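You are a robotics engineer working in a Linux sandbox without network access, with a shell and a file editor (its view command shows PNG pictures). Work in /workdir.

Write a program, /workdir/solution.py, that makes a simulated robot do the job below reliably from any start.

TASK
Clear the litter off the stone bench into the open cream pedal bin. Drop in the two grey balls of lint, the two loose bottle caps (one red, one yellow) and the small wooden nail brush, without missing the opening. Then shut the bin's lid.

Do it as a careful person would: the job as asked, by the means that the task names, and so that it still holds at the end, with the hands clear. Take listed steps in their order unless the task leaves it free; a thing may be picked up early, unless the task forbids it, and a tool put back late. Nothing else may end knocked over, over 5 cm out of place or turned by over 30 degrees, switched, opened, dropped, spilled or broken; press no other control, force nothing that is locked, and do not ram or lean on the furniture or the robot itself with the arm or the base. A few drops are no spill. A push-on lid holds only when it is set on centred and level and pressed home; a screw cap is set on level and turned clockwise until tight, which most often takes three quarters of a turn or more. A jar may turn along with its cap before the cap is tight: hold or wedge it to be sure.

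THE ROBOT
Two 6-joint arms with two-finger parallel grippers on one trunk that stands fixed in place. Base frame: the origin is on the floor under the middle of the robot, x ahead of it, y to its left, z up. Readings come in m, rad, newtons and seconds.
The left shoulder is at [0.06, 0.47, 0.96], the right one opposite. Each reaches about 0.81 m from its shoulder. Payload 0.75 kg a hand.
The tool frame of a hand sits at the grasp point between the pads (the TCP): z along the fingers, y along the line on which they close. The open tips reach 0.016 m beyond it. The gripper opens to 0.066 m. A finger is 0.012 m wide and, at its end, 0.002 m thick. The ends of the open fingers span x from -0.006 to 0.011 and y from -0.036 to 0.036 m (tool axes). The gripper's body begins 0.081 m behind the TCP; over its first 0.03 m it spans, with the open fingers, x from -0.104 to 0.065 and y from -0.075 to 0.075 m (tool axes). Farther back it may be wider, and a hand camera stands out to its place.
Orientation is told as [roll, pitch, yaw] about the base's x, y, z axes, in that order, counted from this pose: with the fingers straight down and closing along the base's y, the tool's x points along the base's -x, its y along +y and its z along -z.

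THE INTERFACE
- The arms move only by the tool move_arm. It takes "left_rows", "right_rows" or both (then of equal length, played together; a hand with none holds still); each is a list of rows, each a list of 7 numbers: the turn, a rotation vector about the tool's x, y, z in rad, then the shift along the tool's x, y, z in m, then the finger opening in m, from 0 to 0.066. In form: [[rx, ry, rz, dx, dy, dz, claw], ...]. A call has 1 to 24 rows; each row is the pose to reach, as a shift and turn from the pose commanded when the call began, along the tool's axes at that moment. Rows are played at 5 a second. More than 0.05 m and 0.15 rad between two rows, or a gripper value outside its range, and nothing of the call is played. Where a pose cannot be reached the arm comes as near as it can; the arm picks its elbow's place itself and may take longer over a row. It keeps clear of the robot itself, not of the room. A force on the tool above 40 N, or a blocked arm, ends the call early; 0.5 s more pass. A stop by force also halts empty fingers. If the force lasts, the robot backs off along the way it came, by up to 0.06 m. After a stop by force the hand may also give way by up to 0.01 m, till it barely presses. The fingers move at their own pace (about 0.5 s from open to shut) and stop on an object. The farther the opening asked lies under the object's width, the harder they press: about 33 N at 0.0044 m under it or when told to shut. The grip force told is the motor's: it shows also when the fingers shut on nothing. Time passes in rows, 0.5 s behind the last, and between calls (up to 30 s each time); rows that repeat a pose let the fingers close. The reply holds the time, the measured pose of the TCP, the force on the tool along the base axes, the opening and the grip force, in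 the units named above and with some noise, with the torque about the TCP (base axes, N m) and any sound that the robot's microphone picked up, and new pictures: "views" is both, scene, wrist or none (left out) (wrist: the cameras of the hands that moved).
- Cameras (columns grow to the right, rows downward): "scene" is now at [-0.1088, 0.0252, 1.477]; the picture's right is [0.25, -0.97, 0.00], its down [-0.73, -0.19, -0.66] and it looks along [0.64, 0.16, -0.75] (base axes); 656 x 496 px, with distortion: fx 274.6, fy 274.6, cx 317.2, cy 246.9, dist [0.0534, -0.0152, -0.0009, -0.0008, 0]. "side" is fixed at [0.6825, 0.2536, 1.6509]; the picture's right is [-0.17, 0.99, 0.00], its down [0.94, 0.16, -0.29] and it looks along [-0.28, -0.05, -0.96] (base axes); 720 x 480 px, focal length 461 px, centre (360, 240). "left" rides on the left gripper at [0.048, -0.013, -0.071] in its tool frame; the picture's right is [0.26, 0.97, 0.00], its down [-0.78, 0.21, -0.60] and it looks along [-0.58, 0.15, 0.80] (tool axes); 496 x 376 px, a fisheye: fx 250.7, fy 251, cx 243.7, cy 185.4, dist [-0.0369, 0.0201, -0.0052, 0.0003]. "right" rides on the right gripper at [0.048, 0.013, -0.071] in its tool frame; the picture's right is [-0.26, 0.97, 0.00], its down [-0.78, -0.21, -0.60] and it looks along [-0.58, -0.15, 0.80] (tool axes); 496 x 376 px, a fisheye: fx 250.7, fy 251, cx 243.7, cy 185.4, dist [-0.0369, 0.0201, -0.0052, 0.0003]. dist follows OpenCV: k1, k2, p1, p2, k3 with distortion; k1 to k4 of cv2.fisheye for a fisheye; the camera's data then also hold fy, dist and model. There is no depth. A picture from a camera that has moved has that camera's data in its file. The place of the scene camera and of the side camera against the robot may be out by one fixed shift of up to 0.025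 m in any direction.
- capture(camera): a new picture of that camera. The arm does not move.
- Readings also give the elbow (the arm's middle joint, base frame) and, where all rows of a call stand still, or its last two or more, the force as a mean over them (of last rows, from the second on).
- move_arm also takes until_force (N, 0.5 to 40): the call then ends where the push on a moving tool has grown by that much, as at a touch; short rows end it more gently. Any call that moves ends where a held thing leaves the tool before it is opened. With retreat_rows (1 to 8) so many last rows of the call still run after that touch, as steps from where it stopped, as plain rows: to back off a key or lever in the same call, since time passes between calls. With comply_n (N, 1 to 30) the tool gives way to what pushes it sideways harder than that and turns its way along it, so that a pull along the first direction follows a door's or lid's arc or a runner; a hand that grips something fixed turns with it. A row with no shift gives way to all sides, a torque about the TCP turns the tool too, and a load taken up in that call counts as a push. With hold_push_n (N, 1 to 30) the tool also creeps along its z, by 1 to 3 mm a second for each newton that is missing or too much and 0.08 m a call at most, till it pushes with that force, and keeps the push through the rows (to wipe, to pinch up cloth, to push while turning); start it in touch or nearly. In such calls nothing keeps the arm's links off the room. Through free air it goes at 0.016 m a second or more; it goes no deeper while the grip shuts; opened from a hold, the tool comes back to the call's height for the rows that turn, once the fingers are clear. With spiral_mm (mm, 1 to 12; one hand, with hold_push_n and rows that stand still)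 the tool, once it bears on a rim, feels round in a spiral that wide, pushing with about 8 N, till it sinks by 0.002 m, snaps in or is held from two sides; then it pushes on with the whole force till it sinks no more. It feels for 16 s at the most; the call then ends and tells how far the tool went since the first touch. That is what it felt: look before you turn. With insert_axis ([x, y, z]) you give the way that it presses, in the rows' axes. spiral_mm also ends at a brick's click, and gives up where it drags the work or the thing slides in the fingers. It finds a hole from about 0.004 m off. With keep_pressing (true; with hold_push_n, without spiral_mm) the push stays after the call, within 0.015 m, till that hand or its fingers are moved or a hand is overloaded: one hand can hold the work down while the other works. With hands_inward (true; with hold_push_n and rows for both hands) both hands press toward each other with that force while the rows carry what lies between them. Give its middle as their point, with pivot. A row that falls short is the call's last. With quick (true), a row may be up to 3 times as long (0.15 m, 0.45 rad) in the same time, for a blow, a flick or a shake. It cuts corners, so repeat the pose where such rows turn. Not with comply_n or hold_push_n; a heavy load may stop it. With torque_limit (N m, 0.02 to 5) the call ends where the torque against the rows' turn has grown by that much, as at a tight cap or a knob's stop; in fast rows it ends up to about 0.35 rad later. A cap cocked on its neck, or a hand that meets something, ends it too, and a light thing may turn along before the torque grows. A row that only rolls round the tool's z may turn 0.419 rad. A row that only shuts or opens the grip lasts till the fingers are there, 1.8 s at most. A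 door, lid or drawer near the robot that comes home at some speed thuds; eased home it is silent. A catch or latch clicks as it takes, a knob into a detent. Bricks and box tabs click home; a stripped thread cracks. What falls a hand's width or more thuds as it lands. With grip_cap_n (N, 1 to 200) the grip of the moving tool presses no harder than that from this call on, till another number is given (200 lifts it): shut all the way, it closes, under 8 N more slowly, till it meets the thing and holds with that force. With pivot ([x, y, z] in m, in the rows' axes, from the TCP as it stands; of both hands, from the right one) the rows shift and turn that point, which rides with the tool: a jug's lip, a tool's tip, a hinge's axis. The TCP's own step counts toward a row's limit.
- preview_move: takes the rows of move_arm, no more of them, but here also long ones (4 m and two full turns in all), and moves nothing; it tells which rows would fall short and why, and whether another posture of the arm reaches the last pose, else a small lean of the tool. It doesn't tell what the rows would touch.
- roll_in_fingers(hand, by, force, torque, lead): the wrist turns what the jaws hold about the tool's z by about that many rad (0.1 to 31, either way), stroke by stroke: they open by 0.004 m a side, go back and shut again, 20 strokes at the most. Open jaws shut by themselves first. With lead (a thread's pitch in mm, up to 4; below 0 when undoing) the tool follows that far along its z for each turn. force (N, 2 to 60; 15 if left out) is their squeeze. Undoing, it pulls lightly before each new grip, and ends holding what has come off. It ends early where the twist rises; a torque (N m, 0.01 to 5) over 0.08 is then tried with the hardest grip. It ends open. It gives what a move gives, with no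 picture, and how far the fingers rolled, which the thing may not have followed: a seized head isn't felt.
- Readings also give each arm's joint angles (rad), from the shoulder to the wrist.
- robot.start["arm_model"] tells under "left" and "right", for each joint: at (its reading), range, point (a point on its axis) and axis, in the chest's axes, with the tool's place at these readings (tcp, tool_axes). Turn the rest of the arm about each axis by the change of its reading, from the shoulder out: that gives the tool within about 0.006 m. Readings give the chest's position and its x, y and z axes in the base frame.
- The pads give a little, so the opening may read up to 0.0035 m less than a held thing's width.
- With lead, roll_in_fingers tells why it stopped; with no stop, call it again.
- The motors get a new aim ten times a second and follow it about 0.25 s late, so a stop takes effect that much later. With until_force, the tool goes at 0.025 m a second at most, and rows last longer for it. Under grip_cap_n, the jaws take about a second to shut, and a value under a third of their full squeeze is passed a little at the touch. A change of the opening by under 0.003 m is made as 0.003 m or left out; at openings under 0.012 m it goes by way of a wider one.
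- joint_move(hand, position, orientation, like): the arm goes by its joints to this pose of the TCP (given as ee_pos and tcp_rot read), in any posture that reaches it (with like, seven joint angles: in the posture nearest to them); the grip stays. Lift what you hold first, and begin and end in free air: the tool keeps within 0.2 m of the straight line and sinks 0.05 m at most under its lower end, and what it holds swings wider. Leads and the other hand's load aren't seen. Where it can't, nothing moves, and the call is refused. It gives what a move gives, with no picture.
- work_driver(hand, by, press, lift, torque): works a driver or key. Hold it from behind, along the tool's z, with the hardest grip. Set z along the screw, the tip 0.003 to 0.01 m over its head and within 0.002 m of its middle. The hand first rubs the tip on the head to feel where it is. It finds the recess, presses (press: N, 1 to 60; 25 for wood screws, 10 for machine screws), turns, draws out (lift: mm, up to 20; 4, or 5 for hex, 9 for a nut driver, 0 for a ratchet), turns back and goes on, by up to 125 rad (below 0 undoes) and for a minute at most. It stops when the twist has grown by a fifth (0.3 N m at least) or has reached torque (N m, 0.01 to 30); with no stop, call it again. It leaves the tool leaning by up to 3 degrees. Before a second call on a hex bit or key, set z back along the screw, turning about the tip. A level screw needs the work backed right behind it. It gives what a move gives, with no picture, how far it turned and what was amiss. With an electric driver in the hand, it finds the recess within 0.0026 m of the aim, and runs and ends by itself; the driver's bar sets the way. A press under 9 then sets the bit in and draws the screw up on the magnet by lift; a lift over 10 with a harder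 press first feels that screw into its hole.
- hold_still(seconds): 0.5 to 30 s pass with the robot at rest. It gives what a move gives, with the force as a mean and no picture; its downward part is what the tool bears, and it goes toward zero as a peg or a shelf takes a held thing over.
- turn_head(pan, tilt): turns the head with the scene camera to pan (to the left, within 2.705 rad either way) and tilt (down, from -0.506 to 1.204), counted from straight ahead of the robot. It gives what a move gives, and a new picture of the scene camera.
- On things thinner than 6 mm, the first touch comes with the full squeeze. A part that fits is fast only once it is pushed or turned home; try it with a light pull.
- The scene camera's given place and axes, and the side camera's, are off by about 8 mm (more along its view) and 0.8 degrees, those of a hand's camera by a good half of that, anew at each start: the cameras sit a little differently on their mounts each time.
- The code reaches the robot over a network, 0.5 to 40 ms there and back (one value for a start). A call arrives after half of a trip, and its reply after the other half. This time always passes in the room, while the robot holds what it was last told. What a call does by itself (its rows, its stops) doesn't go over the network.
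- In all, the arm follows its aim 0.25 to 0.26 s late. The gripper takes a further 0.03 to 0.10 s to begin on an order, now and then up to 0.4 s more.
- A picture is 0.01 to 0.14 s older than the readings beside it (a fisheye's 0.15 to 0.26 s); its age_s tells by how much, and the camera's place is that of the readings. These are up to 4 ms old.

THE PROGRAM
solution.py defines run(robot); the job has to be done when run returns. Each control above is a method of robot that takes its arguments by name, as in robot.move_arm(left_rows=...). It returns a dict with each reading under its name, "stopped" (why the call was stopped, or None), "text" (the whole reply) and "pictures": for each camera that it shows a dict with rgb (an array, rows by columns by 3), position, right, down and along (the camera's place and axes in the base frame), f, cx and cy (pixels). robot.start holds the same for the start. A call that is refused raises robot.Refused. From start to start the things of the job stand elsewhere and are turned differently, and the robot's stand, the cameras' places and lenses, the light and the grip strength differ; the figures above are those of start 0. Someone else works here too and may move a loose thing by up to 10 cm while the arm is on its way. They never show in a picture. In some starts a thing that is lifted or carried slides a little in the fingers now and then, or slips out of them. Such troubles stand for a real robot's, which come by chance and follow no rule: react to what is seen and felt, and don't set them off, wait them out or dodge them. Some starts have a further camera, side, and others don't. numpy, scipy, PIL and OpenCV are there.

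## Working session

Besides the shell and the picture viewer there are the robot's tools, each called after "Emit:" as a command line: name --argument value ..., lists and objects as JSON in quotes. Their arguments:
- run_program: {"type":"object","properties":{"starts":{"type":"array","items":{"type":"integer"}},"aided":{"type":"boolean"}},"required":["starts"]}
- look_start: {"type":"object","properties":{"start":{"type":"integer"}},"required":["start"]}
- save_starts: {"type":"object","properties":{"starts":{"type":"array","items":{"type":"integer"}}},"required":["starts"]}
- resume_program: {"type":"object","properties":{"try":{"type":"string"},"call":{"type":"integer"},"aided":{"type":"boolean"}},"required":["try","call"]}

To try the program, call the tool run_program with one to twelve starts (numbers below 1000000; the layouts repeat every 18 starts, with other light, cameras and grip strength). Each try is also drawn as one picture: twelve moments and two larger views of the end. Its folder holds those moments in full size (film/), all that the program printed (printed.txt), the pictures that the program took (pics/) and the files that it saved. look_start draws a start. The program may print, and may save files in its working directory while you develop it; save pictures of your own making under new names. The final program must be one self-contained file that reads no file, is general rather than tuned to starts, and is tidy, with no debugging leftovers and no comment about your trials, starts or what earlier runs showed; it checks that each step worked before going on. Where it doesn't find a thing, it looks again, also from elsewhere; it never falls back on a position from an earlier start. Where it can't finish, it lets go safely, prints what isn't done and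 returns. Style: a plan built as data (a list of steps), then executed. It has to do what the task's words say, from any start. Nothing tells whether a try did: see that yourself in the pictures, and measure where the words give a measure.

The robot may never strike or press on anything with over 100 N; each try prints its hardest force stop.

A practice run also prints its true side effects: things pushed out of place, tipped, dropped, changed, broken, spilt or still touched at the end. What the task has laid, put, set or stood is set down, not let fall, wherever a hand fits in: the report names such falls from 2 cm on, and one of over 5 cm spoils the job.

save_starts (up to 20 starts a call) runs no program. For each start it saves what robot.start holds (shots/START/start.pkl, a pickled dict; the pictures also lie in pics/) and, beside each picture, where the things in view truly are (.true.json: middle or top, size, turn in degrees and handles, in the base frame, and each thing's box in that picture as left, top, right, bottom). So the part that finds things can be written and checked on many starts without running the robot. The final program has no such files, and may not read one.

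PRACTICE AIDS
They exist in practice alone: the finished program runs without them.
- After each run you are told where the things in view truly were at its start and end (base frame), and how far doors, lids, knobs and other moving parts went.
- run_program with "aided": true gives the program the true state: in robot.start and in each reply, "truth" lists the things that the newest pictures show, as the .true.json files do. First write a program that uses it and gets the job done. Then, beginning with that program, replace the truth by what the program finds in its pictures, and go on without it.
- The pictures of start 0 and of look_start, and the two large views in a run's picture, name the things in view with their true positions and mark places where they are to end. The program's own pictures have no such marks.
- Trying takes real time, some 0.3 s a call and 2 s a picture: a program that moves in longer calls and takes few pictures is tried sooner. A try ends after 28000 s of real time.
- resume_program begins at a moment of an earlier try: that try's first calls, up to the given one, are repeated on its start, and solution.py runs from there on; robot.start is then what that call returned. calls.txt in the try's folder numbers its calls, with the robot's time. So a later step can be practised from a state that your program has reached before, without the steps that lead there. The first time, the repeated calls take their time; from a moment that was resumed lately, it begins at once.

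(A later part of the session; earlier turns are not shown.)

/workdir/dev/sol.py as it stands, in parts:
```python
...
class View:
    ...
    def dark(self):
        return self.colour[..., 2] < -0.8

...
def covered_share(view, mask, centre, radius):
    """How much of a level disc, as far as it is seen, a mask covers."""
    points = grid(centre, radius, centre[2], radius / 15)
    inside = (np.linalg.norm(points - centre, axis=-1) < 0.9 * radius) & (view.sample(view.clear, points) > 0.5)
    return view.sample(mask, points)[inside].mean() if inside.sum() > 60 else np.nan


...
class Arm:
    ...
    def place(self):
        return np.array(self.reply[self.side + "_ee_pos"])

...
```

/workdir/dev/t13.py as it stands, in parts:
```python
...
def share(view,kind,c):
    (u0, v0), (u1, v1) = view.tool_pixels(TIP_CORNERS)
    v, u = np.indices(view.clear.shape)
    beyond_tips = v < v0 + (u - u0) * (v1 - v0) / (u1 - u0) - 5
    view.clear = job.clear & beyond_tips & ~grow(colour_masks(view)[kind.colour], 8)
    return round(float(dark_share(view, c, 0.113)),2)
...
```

```bash
cd /workdir; wc -l dev/sol.py; sed -n 1,420p dev/sol.py
```

```text
1078 dev/sol.py
"""Clear the litter off the stone bench into the pedal bin, then shut the bin's lid.

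The left hand moves the litter and finds everything with its own camera; the hand
nearer to the lid tips it shut. The camera's mount is measured against the fingertips;
the bench's level and the hand's true lean are measured from the way the stone's grain
shifts between pictures.
Lengths are in m and angles in rad, in the base frame unless said otherwise.
"""
from collections import namedtuple

import cv2
import numpy as np
from scipy import ndimage, optimize
from scipy.spatial.transform import Rotation

# ---------------------------------------------------------------------- the job

# length, width: the usual footprint; least: the smallest one that shows, however the thing
# lies; layer: the heights between which the colour shows; squeeze: the grip force in N;
# held: the least opening that tells of a thing in the fingers.
Kind = namedtuple("Kind", "name colour length width least layer squeeze held")
LINT = Kind("ball of lint", "grey", 0.034, 0.028, (0.020, 0.015), (0.008, 0.011), 12, 0.0012)
RED_CAP = Kind("red cap", "red", 0.036, 0.036, (0.022, 0.018), (0.0, 0.028), 25, 0.015)
YELLOW_CAP = Kind("yellow cap", "yellow", 0.050, 0.050, (0.030, 0.027), (0.0, 0.036), 25, 0.015)
BRUSH = Kind("nail brush", "wood", 0.095, 0.036, (0.074, 0.015), (0.016, 0.032), 30, 0.012)
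KINDS = (LINT, RED_CAP, YELLOW_CAP, BRUSH)

PLAN = [
    ("park_right_hand",),
    ("survey_bench",),
    ("locate_bin",),
    ("throw_away", LINT),
    ("throw_away", LINT),
    ("throw_away", RED_CAP),
    ("throw_away", YELLOW_CAP),
    ("throw_away", BRUSH),
    ("check_bench",),
    ("shut_lid",),
    ("withdraw",),
]

# -------------------------------------------------------------------- the robot

UP = np.array([0.0, 0.0, 1.0])
FINGERS_DOWN = np.diag([-1.0, 1.0, -1.0])
OPEN = 0.066
TIP_CORNERS = np.array([[0.006, -0.033, 0.016], [0.006, 0.033, 0.016]])  # tool frame
PARKING = np.array([0.30, -0.35, 1.05])
# Search patterns over the left arm's reach: TCP place and yaw.
LOOKOUTS = [((0.36, 0.42, 1.06), 0.0), ((0.43, 0.49, 1.05), 0.0), ((0.51, 0.43, 1.03), 0.0),
            ((0.53, 0.56, 1.03), 0.0)]
SPARE_LOOKOUTS = [((0.40, 0.60, 1.06), 0.5), ((0.38, 0.70, 1.06), 0.0), ((0.60, 0.48, 1.02), 0.0),
                  ((0.36, 0.32, 1.06), 0.0)]
BIN_LOOKOUTS = [((0.38, 0.25, 1.03), 0.0), ((0.48, 0.20, 1.03), 0.0), ((0.34, 0.08, 1.03), 0.0)]
STANDOFFS = (0.12, 0.08, 0.045)  # the stops on the way down to a grasp
MOST_LEAN = np.radians(46)       # of the hand in a grasp; the jaws' tilt counts half again
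CARRY_HEIGHT = 0.09              # of the TCP over the bench
RELEASE_HEIGHT = 0.09            # of the TCP over the bin's rim
BIN_RADIUS = 0.113               # the opening's usual size; the true one is measured
BIN_WALL = 0.012


class Trouble(Exception):
    """A step cannot be finished."""


# --------------------------------------------------------------------- geometry

def turn(vector):
    return Rotation.from_rotvec(vector).as_matrix()


def unit(v):
    return v / np.linalg.norm(v, axis=-1, keepdims=True)


def heading(angle):
    return np.array([np.cos(angle), np.sin(angle), 0.0])


def at_height(place, z):
    return np.array([place[0], place[1], z])


def apart(a, b):
    """The level distance between two places."""
    return float(np.hypot(a[0] - b[0], a[1] - b[1]))


def half_turn_near(angle, near):
    """The angle, give or take half turns, that lies nearest to another."""
    return near + (angle - near + np.pi / 2) % np.pi - np.pi / 2


def tool_axes(roll, pitch, yaw):
    return Rotation.from_euler("xyz", [roll, pitch, yaw]).as_matrix() @ FINGERS_DOWN


def tip_depth(axes, opening):
    """How far the lowest corner of the fingertips lies below the TCP."""
    return -0.016 * axes[2, 2] + 0.006 * abs(axes[2, 0]) + (opening / 2 + 0.002) * abs(axes[2, 1])


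def grid(centre, half, z, cell=0.001):
    """A square of points on a level plane; columns run along x and rows along y."""
    steps = np.arange(-round(half / cell), round(half / cell) + 1) * cell
    x, y = np.meshgrid(centre[0] + steps, centre[1] + steps)
    return np.dstack([x, y, np.full_like(x, z)])


def cut_level(axes, place, bearings, z):
    """Where a camera's lines of sight meet the plane at height z, as x and y."""
    rays = bearings @ axes.T
    return place[:2] + rays[:, :2] * ((z - place[2]) / np.minimum(rays[:, 2], -1e-3))[:, None]


# --------------------------------------------------------------------- pictures

def disc(radius):
    return cv2.getStructuringElement(cv2.MORPH_ELLIPSE, (2 * radius + 1, 2 * radius + 1))


def grow(mask, radius):
    return cv2.dilate(mask.astype(np.uint8), disc(radius)) > 0


def shrink(mask, radius):
    return cv2.erode(mask.astype(np.uint8), disc(radius), borderValue=0) > 0


def despeckle(mask, radius):
    return grow(shrink(mask, radius), radius)


def largest(mask):
    count, labels, stats, _ = cv2.connectedComponentsWithStats(mask.astype(np.uint8), connectivity=4)
    return labels == 1 + np.argmax(stats[1:, 4]) if count > 1 else np.zeros(mask.shape, bool)


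def outlines(mask):
    found = cv2.findContours(mask.astype(np.uint8), cv2.RETR_EXTERNAL, cv2.CHAIN_APPROX_NONE)[0]
    return [outline[:, 0] for outline in found]


def log_colour(rgb):
    """Per pixel: warmth (red over blue), greenness and lightness, as logarithms."""
    r, g, b = np.moveaxis(np.log(cv2.GaussianBlur(rgb.astype(np.float32), (0, 0), 1.3) + 8), -1, 0)
    return np.dstack([r - b, g - (r + b) / 2, (r + g + b) / 3])


class View:
    """A picture from the hand's fisheye, whose pose can be corrected about the TCP."""

    def __init__(self, picture, tcp, tool):
        self.rgb = np.asarray(picture["rgb"])
        self.colour = log_colour(self.rgb)
        self.lens = np.array([[picture["f"], 0, picture["cx"]],
                              [0, picture["fy"], picture["cy"]], [0, 0, 1]], float)
        self.dist = np.asarray(picture["dist"], float)
        given = np.column_stack([picture["right"], picture["down"], picture["along"]])
        self.read_axes = Rotation.from_matrix(given).as_matrix()
        self.lever = np.asarray(picture["position"], float) - tcp
        self.tcp, self.tool = tcp, tool
        self.clear = self.stone = None
        self.correct(np.zeros(3), np.zeros(3))

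    def posed(self, twist, shift):
        rotation = turn(twist)
        return rotation @ self.read_axes, self.tcp + shift + rotation @ self.lever

    def correct(self, twist, shift):
        self.twist, self.shift = twist, shift
        self.axes, self.place = self.posed(twist, shift)

    def pixels(self, points):
        x, y, z = np.moveaxis((points - self.place) @ self.axes, -1, 0)
        radius = np.maximum(np.hypot(x, y), 1e-9)
        angle = np.minimum(np.arctan2(radius, z), 1.5)
        scale = angle * np.polyval([*self.dist[::-1], 1.0], angle ** 2) / radius
        return np.stack([x * scale, y * scale], -1) * np.diag(self.lens)[:2] + self.lens[:2, 2]

    def tool_pixels(self, points):
        """The pixels of points given in the tool frame."""
        return self.pixels(self.tcp + self.shift + points @ (turn(self.twist) @ self.tool).T)

    def bearings(self, pixels):
        pixels = np.asarray(pixels, float).reshape(-1, 1, 2)
        xy = cv2.fisheye.undistortPoints(pixels, self.lens, self.dist)[:, 0]
        return unit(np.column_stack([xy, np.ones(len(xy))]))

    def on_level(self, pixels, z):
        return cut_level(self.axes, self.place, self.bearings(pixels), z)

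    def sample(self, image, points):
        """An image of this view, read off at a grid of points in the room."""
        uv = self.pixels(points).astype(np.float32)
        return cv2.remap(image.astype(np.float32), uv[..., 0], uv[..., 1], cv2.INTER_LINEAR)

    def steep(self, points, slant):
        """Which points lie no farther off than so many times the camera's height over them."""
        offset = points - self.place
        return np.linalg.norm(offset, axis=-1) < -slant * offset[..., 2]

    def dark(self):
        return self.colour[..., 2] < -0.8

    def glaring(self):
        return grow(cv2.blur(self.rgb[..., 0], (3, 3)) > 248, 1)


# ----------------------------------------------- the camera against the fingers

def sharp_corner(mask, outward, zoom):
    """The corner of a shape that points outward, from the two edges that meet in it."""
    outline = max(outlines(mask), key=len).astype(float)
    apex = np.argmax(outline @ outward)
    normals, offsets = [], []
    for way in (1, -1):
        edge = outline[(apex + way * np.arange(3 * zoom, 13 * zoom)) % len(outline)]
        normals.append(np.linalg.svd(edge - edge.mean(0))[2][1])
        offsets.append(normals[-1] @ edge.mean(0))
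    crossing = np.linalg.lstsq(np.array(normals), offsets, rcond=None)[0]
    return crossing if np.linalg.norm(crossing - outline[apex]) < 4 * zoom else outline[apex]


def measure_mount(views):
    """The camera's offset from its given place (tool frame) and the pixels that the open
    fingers leave clear, or None. The fingers are what stays dark in all the views."""
    view, zoom = views[-1], 4
    lightest = np.max([v.rgb.max(2) for v in views], 0).astype(np.float32)
    tips, levels = [], []
    for expected, outward in zip(view.tool_pixels(TIP_CORNERS), ([1, -0.6], [-0.4, -1])):
        u, v = np.round(expected).astype(int) - 55
        patch = cv2.resize(lightest[v:v + 120, u:u + 110], None, fx=zoom, fy=zoom,
                           interpolation=cv2.INTER_CUBIC)
        patch = cv2.GaussianBlur(patch, (0, 0), 2)
        levels.append(np.percentile(patch, [3, 60]).mean())
        finger = largest(patch < levels[-1])
        tips.append((sharp_corner(finger, outward, zoom) + 0.5) / zoom - 0.5 + (u, v))
    rays = view.bearings(tips) @ view.read_axes.T @ view.tool
    ranges = np.linalg.lstsq(np.column_stack([-rays[0], rays[1]]),
                             TIP_CORNERS[1] - TIP_CORNERS[0], rcond=None)[0]
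    places = TIP_CORNERS - rays * ranges[:, None]
    offset = places.mean(0) - view.lever @ view.tool
    if np.linalg.norm(places[0] - places[1]) > 0.003 or np.linalg.norm(offset) > 0.035:
        return None
    window = largest(despeckle(lightest > 0.9 * np.mean(levels), 2))
    return offset, shrink(ndimage.binary_fill_holes(window), 3)


# -------------------------------------------------------------------- the bench

def stone_colour(views, clear):
    """The commonest colour around the gaudy things, which lie on the bench, or None."""
    samples = []
    for view in views:
        gaudy = despeckle(clear & (view.colour[..., 0] > 0.55) & (view.colour[..., 2] > 4.2), 3)
        samples.append(view.colour[clear & grow(gaudy, 26) & ~grow(gaudy, 8)])
    samples = np.concatenate(samples)
    if len(samples) < 1500:
        return None
    counts, warmth, green = np.histogram2d(samples[:, 0], samples[:, 1], 60, ((-0.6, 0.6), (-0.15, 0.15)))
    i, j = np.unravel_index(np.argmax(ndimage.gaussian_filter(counts, 1.5)), counts.shape)
    near = (abs(samples[:, 0] - warmth[i:i + 2].mean()) < 0.06) & (abs(samples[:, 1] - green[j:j + 2].mean()) < 0.02)
    return np.median(samples[near], 0) if near.any() else None


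def stone_mask(view):
    warmth, green, lightness = np.moveaxis(view.colour, -1, 0)
    alike = view.clear & (abs(warmth) < 0.15) & (abs(green) < 0.022) & (lightness > -0.6)
    return shrink(grow(largest(despeckle(alike, 3)), 2), 2)


def bench_outline(view, z):
    """The convex outline of the bench top as far as a view shows it, or None. The floor
    can have the stone's colour, but a sharp edge parts the two."""
    lightness = cv2.medianBlur(view.colour[..., 2], 5)
    slope = np.hypot(cv2.Sobel(lightness, -1, 1, 0), cv2.Sobel(lightness, -1, 0, 1)) / 8
    top = outlines(largest(despeckle(view.stone & (slope < 0.02), 3)))
    if not top:
        return None
    flat = view.on_level(top[0], z)
    flat = flat[view.steep(np.column_stack([flat, np.full(len(flat), z)]), 4.0)]
    return cv2.convexHull(np.float32(flat)) if len(flat) > 20 else None


def grain(view, points):
    """The stone's fine pattern on a level grid, and where it is to be had."""
    valid = (view.sample(shrink(view.stone, 3), points) > 0.99) & view.steep(points, 2.2)
    weight = valid.astype(np.float32)
    grey = view.sample(np.log(view.rgb.mean(2) + 8), points) * weight

    def smooth(sigma):
        return cv2.GaussianBlur(grey, (0, 0), sigma) / np.maximum(cv2.GaussianBlur(weight, (0, 0), sigma), 1e-3)

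    return (smooth(1) - smooth(5)) * weight, valid


def match_grain(first, second, z, search):
    """Lines of sight of two views to the same spots of the stone, sought within search mm."""
    points = grid((first.place + second.place) / 2 + 0.08 * first.axes[:, 2], 0.18, z)
    (a, a_valid), (b, b_valid) = grain(first, points), grain(second, points)
    half, wide = 16, 16 + search
    usable = cv2.blur((a_valid & b_valid).astype(np.float32), (2 * half + 1, 2 * half + 1)) > 0.85

    def peak(s):
        return (s[0] - s[2]) / (2 * (s[0] - 2 * s[1] + s[2]) - 1e-9)

    here, there = [], []
    for i in range(wide, len(a) - wide, 14):
        for j in range(wide, len(a) - wide, 14):
            if not usable[i, j]:
                continue
            score = cv2.matchTemplate(b[i - wide:i + wide + 1, j - wide:j + wide + 1],
                                      a[i - half:i + half + 1, j - half:j + half + 1], cv2.TM_CCOEFF_NORMED)
            _, best, _, (u, v) = cv2.minMaxLoc(score)
            if best > 0.5 and 0 < min(u, v) and max(u, v) < 2 * search:
                shift = np.array([u - search + peak(score[v, u - 1:u + 2]),
                                  v - search + peak(score[v - 1:v + 2, u]), 0.0])
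                here.append(points[i, j])
                there.append(points[i, j] + shift / 1000)
    if len(here) < 10:
        return None
    here, there = np.array(here), np.array(there)
    agree = cv2.estimateAffine2D(np.float32(here[:, :2] * 1000), np.float32(there[:, :2] * 1000),
                                 ransacReprojThreshold=2.5)[1].ravel() > 0
    if agree.sum() < 10:
        return None
    return unit((here[agree] - first.place) @ first.axes), unit((there[agree] - second.place) @ second.axes)


def fit_level(views, z, twist, doubt, search):
    """Fit the bench's height and the views' true poses to the grain. The height z and the
    hand's twist are expected within doubt (m, rad). Gives the height, or None."""
    pairs = [(i, j, match_grain(views[i], views[j], z, search))
             for j in range(len(views)) for i in range(max(0, j - 2), j)]
    pairs = [pair for pair in pairs if pair[2] is not None]
    if not pairs:
        return None

    def misfit(x):
        own = x[4:].reshape(-1, 6)
        poses = [view.posed(x[1:4] + o[:3], o[3:]) for view, o in zip(views, own)]
        gaps = np.concatenate([cut_level(*poses[i], a, x[0]) - cut_level(*poses[j], b, x[0])
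                               for i, j, (a, b) in pairs]).ravel() / 0.0006
        return np.concatenate([[(x[0] - z) / doubt[0]], (x[1:4] - twist) / doubt[1],
                               own[:, :3].ravel() / 0.008, own[:, 3:].ravel() / 0.0012,
                               np.sign(gaps) * np.sqrt(2 * np.log1p(gaps ** 2 / 2))])

    start = np.concatenate([[z], twist, np.zeros(6 * len(views))])
    x = optimize.least_squares(misfit, start, x_scale=0.003, max_nfev=30).x
    for view, own in zip(views, x[4:].reshape(-1, 6)):
        view.correct(x[1:4] + own[:3], own[3:])
    return x[0]


# ------------------------------------------------------------------- the litter

# whole: nothing of its outline was hidden.
Spot = namedtuple("Spot", "kind place yaw length width whole")


def colour_masks(view):
    warmth, green, lightness = np.moveaxis(view.colour, -1, 0)
    glaring = view.glaring()
    warm = view.clear & (warmth > np.where(glaring, 0.17, 0.27)) & (lightness > -1.1)
    # An overexposed spot has lost its hue, and takes that of the patch it belongs to.
    patches = ndimage.label(warm)[0]
    weight = np.where(glaring, 0.002, 1.0) * warm
    greens, warmths = (np.bincount(patches.ravel(), (weight * part).ravel()) for part in (green, warmth))
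    hue = np.where(glaring, (greens / (warmths + 1e-9))[patches], green / np.maximum(warmth, 0.1))
    masks = {"red": view.clear & (hue < -0.3) & (warmth > 0.36) & (lightness > -2.2),
             "yellow": warm & (hue > 0.22),
             "wood": warm & (hue > -0.12) & (hue < 0.22),
             "grey": view.clear & (green < -0.038) & (warmth < 0.08) & (lightness > -0.9) & ~grow(warm, 3)}
    return {name: despeckle(mask, 2) for name, mask in masks.items()}


def stone_around(view, outline, others):
    """The share of stone in a ring around an outline, and how much of that ring is seen."""
    shape = cv2.fillPoly(np.zeros(view.stone.shape, np.uint8), [outline], 1)
    gap = 3 + len(outline) // 50
    ring = grow(shape, gap + 4) & ~grow(shape, gap)
    seen = ring & view.clear & ~others
    return view.stone[seen].sum() / max(seen.sum(), 1), seen.sum() / ring.sum()


def fit_footprint(view, z, kind, outline, hidden):
    """Fit an upright prism with rounded corners to the parts of an outline that are seen."""
    flat = view.on_level(outline, z)
    angles = np.linspace(0, 2 * np.pi, 36, endpoint=False)
    ways = np.column_stack([np.cos(angles), np.sin(angles)])
    extent = flat @ ways.T
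    seen = ~hidden[extent.argmax(0)]
    nadir, height = view.place[:2], view.place[2] - z
    scales = [height / (height - level) for level in kind.layer]

    def misfit(x):
        length, width, corner = x[3], x[4], x[5] * min(x[3], x[4]) / 2
        shape = ((length / 2 - corner) * abs(np.cos(angles - x[2]))
                 + (width / 2 - corner) * abs(np.sin(angles - x[2])) + corner)
        model = ways @ nadir + np.max([s * (ways @ (x[:2] - nadir) + shape) for s in scales], 0)
        return np.concatenate([(model - extent.max(0))[seen] / 0.001,
                               [(length - kind.length) / 0.006, (width - kind.width) / 0.006, (x[5] - 0.8) / 0.3]])

    middle = nadir + ((flat.min(0) + flat.max(0)) / 2 - nadir) / np.mean(scales)
    axis = np.linalg.svd(flat - flat.mean(0), full_matrices=False)[2][0]
    start = [*middle, np.arctan2(axis[1], axis[0]), kind.length, kind.width, 0.8]
    x = optimize.least_squares(misfit, start, x_scale=[0.002, 0.002, 0.1, 0.002, 0.002, 0.2], max_nfev=40).x
    yaw, length, width = (x[2], x[3], x[4]) if x[3] >= x[4] else (x[2] + np.pi / 2, x[4], x[3])
    return Spot(kind, at_height(x, z), yaw, length, width, not hidden.any()), seen.mean()


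def find_litter(view, z):
    """All the litter that a view shows on the bench at height z."""
    bench = bench_outline(view, z)
    if bench is None:
        return []
    rim = ~shrink(view.clear, 3)
    masks = colour_masks(view)
```

```bash
cd /workdir; sed -n 420,780p dev/sol.py
```

```text
    masks = colour_masks(view)
    spots = []
    for kind in KINDS:
        others = grow(np.any([masks[other.colour] for other in KINDS if other not in (kind, LINT)], 0), 3)
        for outline in outlines(masks[kind.colour]):
            middle = at_height(view.on_level(outline.mean(0), z)[0], z)
            if not 24 < len(outline) < 900 or not view.steep(middle, 3.4):
                continue
            stone, ring_seen = stone_around(view, outline, others)
            if stone < (0.7 if kind is LINT else 0.35) or ring_seen < 0.4:
                continue
            spot, edge_seen = fit_footprint(view, z, kind, outline, rim[outline[:, 1], outline[:, 0]])
            sized = kind.least[0] < spot.length < 1.5 * kind.length and kind.least[1] < spot.width < 1.5 * kind.width
            inside = cv2.pointPolygonTest(bench, tuple(spot.place[:2]), True)
            if sized and edge_seen > 0.5 and inside > (0.002 if kind is LINT else -0.04):
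                spots.append(spot._replace(whole=spot.whole and ring_seen > 0.7))
    return spots


def free_yaw(target, others, near):
    """The yaw, near a given one, at which the fingers pass the other things by most."""
    yaws = near + np.radians(np.arange(-90, 91, 10))
    if target.kind is not LINT and target.length > 1.25 * target.width:
        return half_turn_near(target.yaw, near)

    def merit(yaw):
        fingers = target.place + np.outer([-0.056, -0.035, 0.035, 0.056], heading(yaw + np.pi / 2))
        gaps = [0.03]
        for other in others:
            spine = other.place + np.outer(np.linspace(-0.5, 0.5, 5) * (other.length - other.width), heading(other.yaw))
            gaps.append(np.linalg.norm(fingers[:, None] - spine, axis=2).min() - other.width / 2)
        return min(gaps) - 0.008 * abs(yaw - near)

    return max(yaws, key=merit)


# ---------------------------------------------------------------------- the bin

def find_opening(view, z, radii):
    """The centre and radius of a dark round opening, as if it lay at height z, or None."""
    dark = despeckle(view.dark() & view.clear, 1)
    edges = [outline for outline in outlines(dark) if len(outline) > 100]
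    if not edges:
        return None
    edge = np.concatenate(edges)
    edge = edge[shrink(view.clear, 3)[edge[:, 1], edge[:, 0]]][::2]
    if len(edge) < 40:
        return None
    flat = view.on_level(edge, z)
    slack = 0.008 * (view.place[2] - z)
    random = np.random.default_rng(0)

    def circle(points):
        x = np.linalg.lstsq(np.column_stack([2 * points, np.ones(len(points))]), (points ** 2).sum(1), rcond=None)[0]
        return x[:2], np.sqrt(max(x[2] + x[:2] @ x[:2], 0.0))

    def support(centre, radius):
        on_it = abs(np.linalg.norm(flat - centre, axis=1) - radius) < slack
        offsets = flat[on_it] - centre
        return on_it, len(np.unique(np.floor(np.arctan2(offsets[:, 1], offsets[:, 0]) / np.radians(6)))) / 60

    best, best_share = None, 0.4
    for first in random.integers(len(flat), size=500):
        centre, radius = circle(flat[(first + np.array([0, *random.integers(8, 150, 2)])) % len(flat)])
        if not radii[0] < radius < radii[1]:
            continue
        on_it, share = support(centre, radius)
        if share > 0.25:
            centre, radius = circle(flat[on_it])
            share = support(centre, radius)[1]
        centre = at_height(centre, z)
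        if share > best_share and radii[0] < radius < radii[1] and covered_share(view, dark, centre, radius) > 0.55:
            best, best_share = (centre, radius), share
    return best


def covered_share(view, mask, centre, radius):
    """How much of a level disc, as far as it is seen, a mask covers."""
    points = grid(centre, radius, centre[2], radius / 15)
    inside = (np.linalg.norm(points - centre, axis=-1) < 0.9 * radius) & (view.sample(view.clear, points) > 0.5)
    return view.sample(mask, points)[inside].mean() if inside.sum() > 60 else np.nan


class Bin(namedtuple("Bin", "centre radius hinge_way lid_angle")):
    """The opening's middle and radius, the way from there to the hinge, the lid's angle."""

    @property
    def lid_radius(self):
        return self.radius + BIN_WALL

    def on_lid(self, angle, along, across=0.0):
        """The point so far from the hinge, and so far along it, of the lid at that angle."""
        back = heading(self.hinge_way)
        return (self.centre + self.lid_radius * back + np.multiply.outer(across, np.cross(UP, back))
                + np.multiply.outer(along, np.sin(angle) * UP - np.cos(angle) * back))


def lid_match(views, bin_):
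    """How well a cream disc shows in the views where that bin's lid would be."""
    steps = np.linspace(-1.3, 1.3, 40)
    a, b = np.meshgrid(steps, steps)
    spread = np.hypot(a, b)
    points = bin_.on_lid(bin_.lid_angle, (1 + a) * bin_.lid_radius, b * bin_.lid_radius)
    total = 0.0
    for view in views:
        warmth, green, lightness = np.moveaxis(view.colour, -1, 0)
        cream = (warmth > 0.06) & (green > -0.025) & (green < 0.1) & (lightness > -0.7)
        cream = view.sample(cream | view.glaring(), points)
        clear = view.sample(view.clear, points) > 0.5
        facing = abs(unit(view.place - points[20, 20]) @ unit(np.cross(points[0, 1] - points[0, 0], points[1, 0] - points[0, 0])))
        total += facing * ((2 * cream - 1) * clear)[spread < 1].mean()
    return total / len(views)


def find_lid(views, centre, radius):
    """The bin with its lid where the views show it standing open, or None."""
    def best(ways, angles):
        bins = [Bin(centre, radius, way, angle) for way in ways for angle in angles]
        return max(bins, key=lambda bin_: lid_match(views, bin_))

    rough = best(np.radians(np.arange(0, 360, 15)), np.radians([95]))
    fine = best(rough.hinge_way + np.radians(np.arange(-12, 13, 3)), np.radians(np.arange(82, 111, 4)))
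    return fine if lid_match(views, fine) > 0.05 else None


# ---------------------------------------------------------------------- the arms

class Arm:
    """Moves one hand to poses in the base frame, correcting by its readings."""

    def __init__(self, robot, side):
        self.robot, self.side = robot, side
        self.reply = robot.start
        self.opening = OPEN
        model = robot.start["arm_model"][side]
        shoulder, elbow, wrist = (np.array(model["point"][k]) for k in (1, 3, 5))
        self.shoulder = shoulder + robot.start["chest position"]
        self.stretch = np.linalg.norm(elbow - shoulder) + np.linalg.norm(wrist - elbow)
        self.hand_length = np.linalg.norm(model["tcp"] - wrist)

    @property
    def place(self):
        return np.array(self.reply[self.side + "_ee_pos"])

    @property
    def axes(self):
        return tool_axes(*self.reply[self.side + "_tcp_rot"])

    @property
    def width(self):
        return self.reply[self.side + "_width"]

    def bearing(self, place):
        return np.arctan2(place[1] - self.shoulder[1], place[0] - self.shoulder[0])

    def upright(self, place, yaw, standoff=0.0, spare=0.03, level_jaws=1.0, twist=(0.0, 0.0, 0.0)):
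        """Tool axes at this yaw that lean no more than it takes to reach the place, and the
        standoff behind it, with some stretch to spare; None if there are none. They are the
        true axes of a hand that has that twist from its reading."""
        leans = np.radians(np.arange(-60, 61, 2))
        roll, pitch = (a.ravel() for a in np.meshgrid(leans, leans))
        axes = Rotation.from_euler("xyz", np.column_stack([roll, pitch, np.full_like(roll, yaw)])).as_matrix() @ FINGERS_DOWN
        fingers = axes[:, :, 2] @ turn(twist)
        needed = np.max([np.linalg.norm(place - (self.hand_length + back) * fingers - self.shoulder, axis=1)
                         for back in (0.0, standoff)], 0)
        cost = np.where(needed < self.stretch - spare, (level_jaws * roll) ** 2 + pitch ** 2, np.inf)
        return axes[np.argmin(cost)] if np.isfinite(cost.min()) else None

    def play(self, rows, **options):
        self.reply = self.robot.move_arm(**{self.side + "_rows": rows}, **options)
        return not self.reply["stopped"]

    def step(self, place, axes, pace=0.035, **options):
        """One straight move by what is left to the pose; False if it was stopped."""
        shift = self.axes.T @ (place - self.place)
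        twist = Rotation.from_matrix(self.axes.T @ axes).as_rotvec()
        count = int(max(np.linalg.norm(shift) / pace, np.linalg.norm(twist) / 0.12)) + 1
        rows = [[*(twist * k / count).tolist(), *(shift * k / count).tolist(), self.opening]
                for k in range(1, min(count, 24) + 1)]
        return self.play(rows, **options)

    def go(self, place, axes, within=0.012, pace=0.035):
        """Move until the pose is reached that closely; False if a move was stopped."""
        for _ in range(4):
            if not self.step(place, axes, pace):
                return False
            askew = Rotation.from_matrix(self.axes.T @ axes).magnitude()
            if np.linalg.norm(place - self.place) < within and askew < 0.02 + 2 * within:
                break
        return True

    def settle(self):
        """Let the arm come to rest, so that a picture agrees with the readings."""
        self.reply = self.robot.hold_still(seconds=0.7)

    def lower(self, place, axes):
        """Go gently down to a pose, or until something is in the way."""
        # Near full stretch the joints' friction alone passes for a touch.
        stretched = self.reply[self.side + "_joint angles"][3] < 0.9
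        for force in (12, 20, 28):
            free = self.step(place, axes, 0.008, **({} if stretched else {"until_force": force}))
            short = self.place[2] - place[2]
            if short < 0.004 or stretched and (short > 0.014 or not free):
                break

    def grip(self, opening, **options):
        self.opening = opening
        self.play([[0, 0, 0, 0, 0, 0, opening]] * 3, **options)


# --------------------------------------------------------------------- the steps

class Job:
    def __init__(self, robot):
        self.robot = robot
        self.arm, self.right = Arm(robot, "left"), Arm(robot, "right")
        self.mount = self.clear = self.stone = None
        self.twist = np.zeros(3)   # the hand's true turn from its reading
        self.bench_z = None
        self.brink = None          # the last place over the bench on the way to the bin
        self.pick = None           # the pose in which the held thing was taken
        self.spots = []            # the litter as last seen
        self.bin = None
        self.views = []            # the survey's pictures
        self.missing = []          # litter that is not known to be in the bin

    # ---- moving and looking

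    def travel(self, place, axes, within=0.012, arm=None):
        """A move of an empty hand through free air."""
        arm = arm or self.arm
        if axes is None:
            raise Trouble("a place is out of reach")
        if not (arm.go(place, axes, within) or arm.go(place, axes, within, pace=0.015)):
            raise Trouble(f"the arm was stopped: {arm.reply['stopped']}")

    def rise(self):
        """Draw the hand up until it is over the bench and all that lies on it."""
        if self.bench_z is not None and self.arm.place[2] < self.bench_z + CARRY_HEIGHT:
            back = 0.03 * self.arm.axes[:, 2]
            self.travel(at_height(self.arm.place - back, self.bench_z + CARRY_HEIGHT + 0.02), self.arm.axes, 0.03)

    def hover(self, place, yaw):
        place = np.array(place)
        self.rise()
        self.travel(place, self.arm.upright(place, yaw), 0.02)

    def snapshot(self):
        self.arm.settle()
        picture = self.robot.capture(camera="left")["pictures"]["left"]
        return View(picture, self.arm.place, self.arm.axes)

    def adopt(self, view):
        """Give a view all that is known about the camera."""
        view.lever = view.lever + view.tool @ self.mount
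        view.correct(self.twist, np.zeros(3))
        view.colour = view.colour - self.stone.astype(np.float32)
        view.clear = self.clear
        view.stone = stone_mask(view)
        return view

    def look(self):
        return self.adopt(self.snapshot())

    def note_litter(self, view, z):
        """Bring the list of litter up to date with a view; gives what the view shows."""
        shown = [spot for spot in find_litter(view, z)
                 if np.linalg.norm(spot.place - self.arm.shoulder) < self.arm.stretch + self.arm.hand_length]
        plain = shrink(view.clear, 25)

        def same(a, b):
            return a.kind is b.kind and apart(a.place, b.place) < 0.03

        def outdated(old):
            in_sight = view.steep(old.place, 2.2) and view.sample(plain, old.place[None, None])[0, 0] > 0.5
            return in_sight or any(same(old, new) and (new.whole or not old.whole) for new in shown)

        kept = [old for old in self.spots if not outdated(old)]
        self.spots = kept + [new for new in shown if not any(same(new, old) for old in kept)]
        return shown

    def search(self, kind):
        """A spot of that kind: a known one, else one found by looking around; or None."""
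        for lookout in [None] + LOOKOUTS + SPARE_LOOKOUTS:
            if lookout:
                self.hover(*lookout)
                self.note_litter(self.look(), self.bench_z)
            spots = [spot for spot in self.spots if spot.kind is kind and spot.whole]
            if spots:
                return min(spots, key=lambda spot: apart(spot.place, self.bin.centre))
        return None

    # ---- getting ready

    def park_right_hand(self):
        self.travel(at_height(self.right.place, PARKING[2] - 0.05), self.right.axes, 0.05, self.right)
        self.travel(PARKING, FINGERS_DOWN, 0.04, self.right)

    def survey_bench(self):
        raw = [self.snapshot()]
        for count, lookout in enumerate(LOOKOUTS + SPARE_LOOKOUTS, 1):
            self.hover(*lookout)
            raw.append(self.snapshot())
            mount = measure_mount(raw) if count >= len(LOOKOUTS) else None
            self.stone = stone_colour(raw, mount[1]) if mount else None
            if self.stone is not None:
                break
        else:
            raise Trouble("the bench or the fingertips cannot be made out")
        self.mount, self.clear = mount
        self.views = [self.adopt(view) for view in raw]
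        views = self.views[1:]
        for guess in min(view.tcp[2] for view in views) - np.array([0.18, 0.24, 0.12, 0.30]):
            z = fit_level(views, guess, self.twist, (0.05, 0.08), 22)
            z = z and fit_level(views, z, self.twist, (0.05, 0.08), 6)
            if z:
                break
        else:
            raise Trouble("the bench's height cannot be measured")
        self.bench_z = z
        self.twist = np.median([view.twist for view in views], 0)
        self.views[0].correct(self.twist, np.zeros(3))
        for view in views:
            self.note_litter(view, z)
        print(f"bench at height {z:.3f} with: " + ", ".join(spot.kind.name for spot in self.spots))

    def look_into_bin(self, centre, height):
        """Look down on the bin with the TCP at that height; the opening shows above the fingertips."""
        place = at_height(centre + np.array([-0.01, 0.02, 0.0]), height)
        self.travel(place, tool_axes(0.0, 0.15, 0.0), 0.02)
        return self.look()

    def sight_bin(self):
        """The rough middle of the bin's opening, judged by its usual size."""
        z = self.bench_z - 0.3
        for source in self.views + BIN_LOOKOUTS:
            if not isinstance(source, View):
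                self.hover(*source)
                source = self.look()
            opening = find_opening(source, z, (0.07, 0.17))
            if opening:
                yield source.place + (opening[0] - source.place) * BIN_RADIUS / opening[1]

    def locate_bin(self):
        for rough in self.sight_bin():
            if self.arm.upright(rough + RELEASE_HEIGHT * UP, 0.0) is None:
                continue
            views = [self.look_into_bin(rough, self.bench_z + height) for height in (0.19, 0.05)]
            openings = [find_opening(view, rough[2], (0.08, 0.15)) for view in views]
            if not all(openings):
                continue
            # The opening's apparent size from two heights gives its true size and height.
            high, low = (radius / (view.place[2] - rough[2]) for view, (_, radius) in zip(views, openings))
            radius = (views[0].place[2] - views[1].place[2]) * high * low / (low - high)
            centre = views[1].place + (openings[1][0] - views[1].place) * radius / openings[1][1]
            if 0.7 < radius / BIN_RADIUS < 1.4:
                self.bin = find_lid(self.views + views, centre, radius)
            if self.bin:
                print(f"bin's rim at {centre.round(3)}, radius {radius:.3f}, hinge towards "
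                      f"{np.degrees(self.bin.hinge_way):.0f} degrees, lid at {np.degrees(self.bin.lid_angle):.0f}")
                litter = [spot.place for spot in self.spots if spot.whole] or [self.arm.place]
```

```bash
cd /workdir; sed -n 780,1100p dev/sol.py; cat dev/tail.py
```

```text
                litter = [spot.place for spot in self.spots if spot.whole] or [self.arm.place]
                self.brink = min(litter, key=lambda place: apart(place, centre))
                return
        raise Trouble("the open bin was not found")

    # ---- one piece of litter

    def grasp_pose(self, spot, yaw):
        """The true pose for taking a spot, with the fingertips just over the bench;
        None if the hand would have to lean too much."""
        axes = self.arm.upright(spot.place + 0.022 * UP, yaw, STANDOFFS[0] + 0.02, 0.02, 2.5, self.twist)
        if axes is None or np.arcsin(np.hypot(*axes[:2, 2])) + np.arcsin(abs(axes[2, 1])) / 2 > MOST_LEAN:
            return None
        middle = spot.place + np.mean(spot.kind.layer) * UP
        z = spot.place[2] + tip_depth(axes, OPEN) + (0.0025 if spot.kind is LINT else 0.005)
        # The thing's middle lies on the tool's axis, between the pads.
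        return middle + axes[:, 2] * (z - middle[2]) / axes[2, 2], axes

    def draw_nearer(self, spot):
        """Hook the fingers behind a thing that lies too far off to be taken, and slide it nearer."""
        arm, yaw = self.arm, self.arm.bearing(spot.place)
        outward = heading(yaw)
        far_side = (spot.width + (spot.length - spot.width) * np.cos(spot.yaw - yaw) ** 2) / 2
        for beyond in np.arange(far_side + 0.02, 0.0, -0.004):
            tips = spot.place + beyond * outward + 0.6 * spot.kind.layer[1] * UP
            axes = arm.upright(tips + 0.012 * (UP - outward), yaw, spare=0.016, twist=self.twist)
            if axes is not None:
                break
        else:
            raise Trouble(f"the {spot.kind.name} is out of reach")
        print(f"drawing the {spot.kind.name} nearer from {spot.place.round(3)}")
        place, axes = tips - axes @ TIP_CORNERS.mean(0), turn(self.twist).T @ axes
        self.rise()
        arm.grip(0.02)
        self.travel(place + 0.04 * UP - 0.04 * axes[:, 2], axes, 0.03)
        self.travel(place + 0.03 * UP, axes, 0.008)
        arm.step(place, axes, 0.01)
        for pull in (0.02, 0.06, 0.12):
            if not arm.step(at_height(place - pull * outward, max(place[2], arm.place[2])), axes, 0.01):
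                break
        self.travel(arm.place + 0.04 * UP + 0.01 * outward, axes, 0.03)
        self.rise()
        self.release()

    def as_read(self, view, place, axes):
        """The readings at which the hand will truly have that pose."""
        return place - view.shift, turn(view.twist).T @ axes

    def close_in(self, spot):
        """Come down on a spot in stages, looking at each. Gives the last view, the spot as
        it shows there and the yaw for it, or None if the thing is no longer to be seen."""
        views, stage, yaw = [], 0, None
        for _ in range(14):
            others = [other for other in self.spots if apart(other.place, spot.place) > 0.02]
            if yaw is None:
                yaw = free_yaw(spot, others, self.arm.bearing(spot.place))
            elif spot.kind is BRUSH:
                yaw = half_turn_near(spot.yaw, yaw)
            pose = self.grasp_pose(spot, yaw)
            if pose is None:
                self.draw_nearer(spot)
                self.spots = others
                return None
            place, axes = pose
            place = place - STANDOFFS[stage] * axes[:, 2]
            if views:
                place, axes = self.as_read(views[-1], place, axes)
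            else:
                axes = turn(self.twist).T @ axes
                self.rise()
                self.travel(place + 0.015 * UP - 0.01 * axes[:, 2], axes, 0.03)
            self.travel(place, axes, 0.005)
            views = views[-2:] + [self.look()]
            z = fit_level(views, self.bench_z, self.twist, (0.002, 0.02), 10) or self.bench_z
            shown = [new for new in self.note_litter(views[-1], z) if new.kind is spot.kind]
            new = min(shown, key=lambda s: apart(s.place, spot.place), default=None)
            moved = apart(new.place, spot.place) if new else np.inf
            if stage == 0 and (new is None or moved < 0.015 and not new.whole):
                self.spots = others
                return None
            turned = new and spot.kind is BRUSH and abs(half_turn_near(new.yaw, yaw) - yaw) > 0.15
            spot = new or spot
            if moved > (0.03, 0.015, 0.015)[stage]:
                views, stage, yaw = [], 0, None
            elif stage < len(STANDOFFS) - 1:
                stage += 1
            elif moved < 0.005 and not turned and self.grasp_pose(spot, yaw):
                return views[-1], spot, yaw
            else:
                stage -= 1
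        return None

    def holding(self, kind):
        return self.arm.width > kind.held

    def release(self):
        self.arm.grip(OPEN)
        self.pick = None

    def between_fingers(self, view, mask):
        """The share of the space between the fingertips that a mask covers."""
        x, y = np.meshgrid(np.linspace(-0.004, 0.008, 7), np.linspace(-0.02, 0.02, 21))
        u, v = np.round(view.tool_pixels(np.column_stack([x.ravel(), y.ravel(), np.full(x.size, 0.006)]))).astype(int).T
        return mask[v, u].mean()

    def pick_up(self, spot):
        """Take a spot in the fingers and lift it; False leaves the hand open and empty."""
        kind, arm = spot.kind, self.arm
        try:
            sight = self.close_in(spot)
        except Trouble as trouble:
            print(f"cannot get at the {kind.name}: {trouble}")
            self.rise()
            self.release()
            return False
        if sight is None:
            return False
        view, spot, yaw = sight
        place, axes = self.as_read(view, *self.grasp_pose(spot, yaw))
        arm.lower(place, axes)
        view = self.look()
        print(f"{kind.name} at {spot.place.round(3)}, reached within {((arm.place - place) * 1000).round(1)} mm")
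        if arm.place[2] > place[2] + 0.012 or self.between_fingers(view, colour_masks(view)[kind.colour]) < 0.1:
            print(f"the {kind.name} is not between the fingers")
            return False
        # With leaning jaws the lower fingertip rises as they close; the hand follows it down.
        sink = tip_depth(axes, OPEN) - tip_depth(axes, min(spot.width + 0.008, OPEN))
        if sink > 0.002:
            arm.opening = spot.width + 0.008
            arm.step(arm.place - sink * UP, axes, sink / 3)
        self.pick = arm.place, axes
        arm.grip(0.0, grip_cap_n=kind.squeeze)
        if self.holding(kind):
            self.spots = [other for other in self.spots if apart(other.place, spot.place) > 0.02]
            self.carry(kind, at_height(arm.place - 0.02 * axes[:, 2], self.bench_z + CARRY_HEIGHT + 0.01), axes, 0.025)
        if not self.holding(kind):
            print(f"the {kind.name} is not in the fingers")
            self.release()
            return False
        return True

    def carry(self, kind, place, axes, within, pace=0.025):
        """Move a held thing; False if it has left the fingers."""
        for _ in range(3):
            arrived = self.arm.go(place, axes, within, pace)
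            if not arrived:
                self.arm.grip(0.0)
            if not self.holding(kind):
                return False
            if arrived:
                return True
        raise Trouble(f"the arm was stopped while it carried the {kind.name}")

    def opening_below(self, kind, share):
        """Whether so much of the bin's opening as shows past the fingers and what they hold
        is dark, at the least in that share."""
        view = self.look()
        (u0, v0), (u1, v1) = view.tool_pixels(TIP_CORNERS)
        v, u = np.indices(view.clear.shape)
        beyond_tips = v < v0 + (u - u0) * (v1 - v0) / (u1 - u0) - 5
        view.clear = view.clear & beyond_tips & ~grow(colour_masks(view)[kind.colour], 8)
        print("DBG dark", covered_share(view, view.dark(), self.bin.centre, self.bin.radius))
        return not covered_share(view, view.dark(), self.bin.centre, self.bin.radius) < share

    def put_back(self):
        """Set the held thing down where it was taken."""
        place, axes = self.pick
        self.rise()
        self.travel(at_height(place, self.bench_z + CARRY_HEIGHT), axes)
        self.arm.lower(place, axes)
        self.release()
        self.rise()

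    def drop_in_bin(self, kind):
        """Carry the held thing over the opening and let it go; False if it is not in the bin."""
        arm, height = self.arm, self.bench_z + CARRY_HEIGHT
        # The jaws point at the lid, so that the hand's long side passes along it.
        axes = tool_axes(0.0, 0.0, half_turn_near(self.bin.hinge_way + np.pi / 2, 0.0))
        aim = self.bin.centre - 0.01 * heading(self.bin.hinge_way)
        held = self.carry(kind, at_height(self.brink, height), axes, 0.04)
        for place, share in ((at_height(aim, height), 0.3), (aim + RELEASE_HEIGHT * UP, 0.6)):
            held = held and self.carry(kind, place, axes, 0.025, pace=0.045)
            if held and not self.opening_below(kind, share):
                print("the bin is not where it was")
                self.put_back()
                self.views = []
                self.locate_bin()
                return False
        over_opening = apart(arm.place, self.bin.centre) < 0.6 * self.bin.radius
        if not held:
            print(f"the {kind.name} slipped out at {arm.place.round(3)}")
        self.release()
        for _ in range(3 if held else 0):
            view = self.look()
            if self.between_fingers(view, colour_masks(view)[kind.colour]) < 0.15:
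                break
            arm.grip(0.02)
            arm.grip(OPEN)
        self.rise()
        return over_opening

    def move_to_bin(self, kind):
        """Find one thing of that kind and get it into the bin; False if that fails."""
        for _ in range(7):
            spot = self.search(kind)
            if spot is None:
                break
            if self.pick_up(spot) and self.drop_in_bin(kind):
                print(f"the {kind.name} is in the bin")
                return True
        return False

    def throw_away(self, kind):
        if not self.move_to_bin(kind):
            self.missing.append(kind)

    def litter_left(self):
        self.spots = []
        for lookout in LOOKOUTS:
            self.hover(*lookout)
            self.note_litter(self.look(), self.bench_z)
        return [spot.kind for spot in self.spots if spot.whole]

    def check_bench(self):
        """Look the bench over once more and throw away what is still there."""
        left = self.litter_left()
        for kind in left:
            if self.move_to_bin(kind) and kind in self.missing:
                self.missing.remove(kind)
        if left and any(kind in self.missing for kind in self.litter_left()):
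            raise Trouble("some litter stays on it")

    # ---- the lid

    def push_lid(self, along, last):
        """Reach behind the lid, so many radii from its hinge, and push it to that angle."""
        bin_ = self.bin
        arc = [bin_.on_lid(angle, along * bin_.lid_radius)
               for angle in np.linspace(max(bin_.lid_angle, np.pi / 2) + 0.5, last, 8)]
        above = at_height(arc[0], bin_.centre[2] + 2 * bin_.lid_radius + 0.1)
        arm = min(self.arm, self.right, key=lambda hand: apart(hand.shoulder, above))
        yaw = half_turn_near(bin_.hinge_way + np.pi / 2, 0.0)
        arc = [place for place in arc if arm.upright(place, yaw) is not None]
        if len(arc) < 4:
            raise Trouble("the lid is out of reach")
        axes = arm.upright(max(arc, key=lambda place: np.linalg.norm(place - arm.shoulder)), yaw)
        self.withdraw()
        arm.grip(0.0, grip_cap_n=10)
        for place in (above, arc[0]):
            self.travel(place, axes, 0.02, arm)
        for place in arc[1:]:
            if not arm.step(place, axes, 0.012):
                break
        self.travel(at_height(arm.place, above[2]), axes, 0.05, arm)
        arm.grip(OPEN)
        self.park_right_hand()

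    def shut_lid(self):
        """Tip the lid over so that it falls shut, and see that it covers the opening."""
        for along, last in ((1.45, 0.9), (1.2, 0.65), (1.45, 0.4)):
            self.push_lid(along, last)
            view = self.look_into_bin(self.bin.centre, self.bench_z + 0.1)
            if covered_share(view, view.colour[..., 2] > -0.45, self.bin.centre, self.bin.radius) > 0.93:
                print("the lid is shut")
                return
        raise Trouble("the lid does not shut")

    def withdraw(self):
        self.hover(*LOOKOUTS[0])

    def let_go(self):
        """After trouble: set down what the hand still holds, and draw back."""
        if self.pick and self.holding(LINT):
            self.put_back()
        self.rise()
        self.release()
        self.park_right_hand()


def describe(step):
    return " ".join([step[0].replace("_", " ")] + [f"the {kind.name}" for kind in step[1:]])


def run(robot):
    job = Job(robot)
    undone = []
    for number, step in enumerate(PLAN):
        try:
            getattr(job, step[0])(*step[1:])
        except (Trouble, robot.Refused) as trouble:
            print(f"cannot {describe(step)}: {trouble}")
            undone = [describe(later) for later in PLAN[number:]]
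            try:
                job.let_go()
            except (Trouble, robot.Refused) as more:
                print(f"cannot draw back: {more}")
            break
    undone = [describe(("throw_away", kind)) for kind in job.missing] + undone
    print("not done: " + "; ".join(undone) if undone else "all done")


_run = run


class _Spy:
    def __init__(self, robot):
        self._robot, self.start, self.Refused = robot, robot.start, robot.Refused
        self.f = open("log.txt", "w")

    def __getattr__(self, name):
        def call(**kw):
            r = getattr(self._robot, name)(**kw)
            if name == "capture":
                line = "   capture"
            else:
                s = "right" if "right_rows" in kw else "left"
                rows = kw.get(s + "_rows")
                extra = {k: v for k, v in kw.items() if not k.endswith("rows")}
                move = "" if not rows else f"n={len(rows)} d={(np.array(rows[-1][3:6]) * 1000).round().tolist()} c={rows[-1][6]:.3f}"
                line = (f"{r['clock']:.1f} {name[:4]} {s[0]} {move} {extra} p={r[s + '_ee_pos']} rot={r[s + '_tcp_rot']} F={r[s + '_contact_force']} "
                        f"w={r[s + '_width']} g={r[s + '_finger_force']} stop={r['stopped']}")
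                sound = [x for x in r["text"].splitlines() if "heard" in x.lower() or "slid" in x.lower()]
                line += " " + " ".join(sound)
            self.f.write(line + "\n")
            self.f.flush()
            return r
        return call


def run(robot):
    import builtins
    spy = _Spy(robot)

    def both(*a):
        builtins.print(*a)
        spy.f.write("## " + " ".join(map(str, a)) + "\n")
        spy.f.flush()
    globals()["print"] = both
    _run(spy)
```

```bash
cd /workdir; cp dev/sol.py dev/sol_v10.py
python - <<'E'
import re
p='dev/sol.py'
s=open(p).read()
s=s.replace('''        print("DBG dark", covered_share(view, view.dark(), self.bin.centre, self.bin.radius))
''','')
s=s.replace('''        print(f"{kind.name} at {spot.place.round(3)}, reached within {((arm.place - place) * 1000).round(1)} mm")
''','')
s=s.replace('''        """Whether so much of the bin's opening as shows past the fingers and what they hold
        is dark, at the least in that share."""''','''        """Whether the opening is where it is expected: of the part that the fingers and what
        they hold don't hide, at least that share has to be dark."""''')
open(p,'w').write(s)
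E
python -m pyflakes dev/sol.py 2>/dev/null; cat dev/sol.py dev/tail.py > solution.py; python -c "import ast;ast.parse(open('solution.py').read())"; ls runs | tail -5
```

```text
014_start16
014_start4
015_start2
015_start7
015_start9
```

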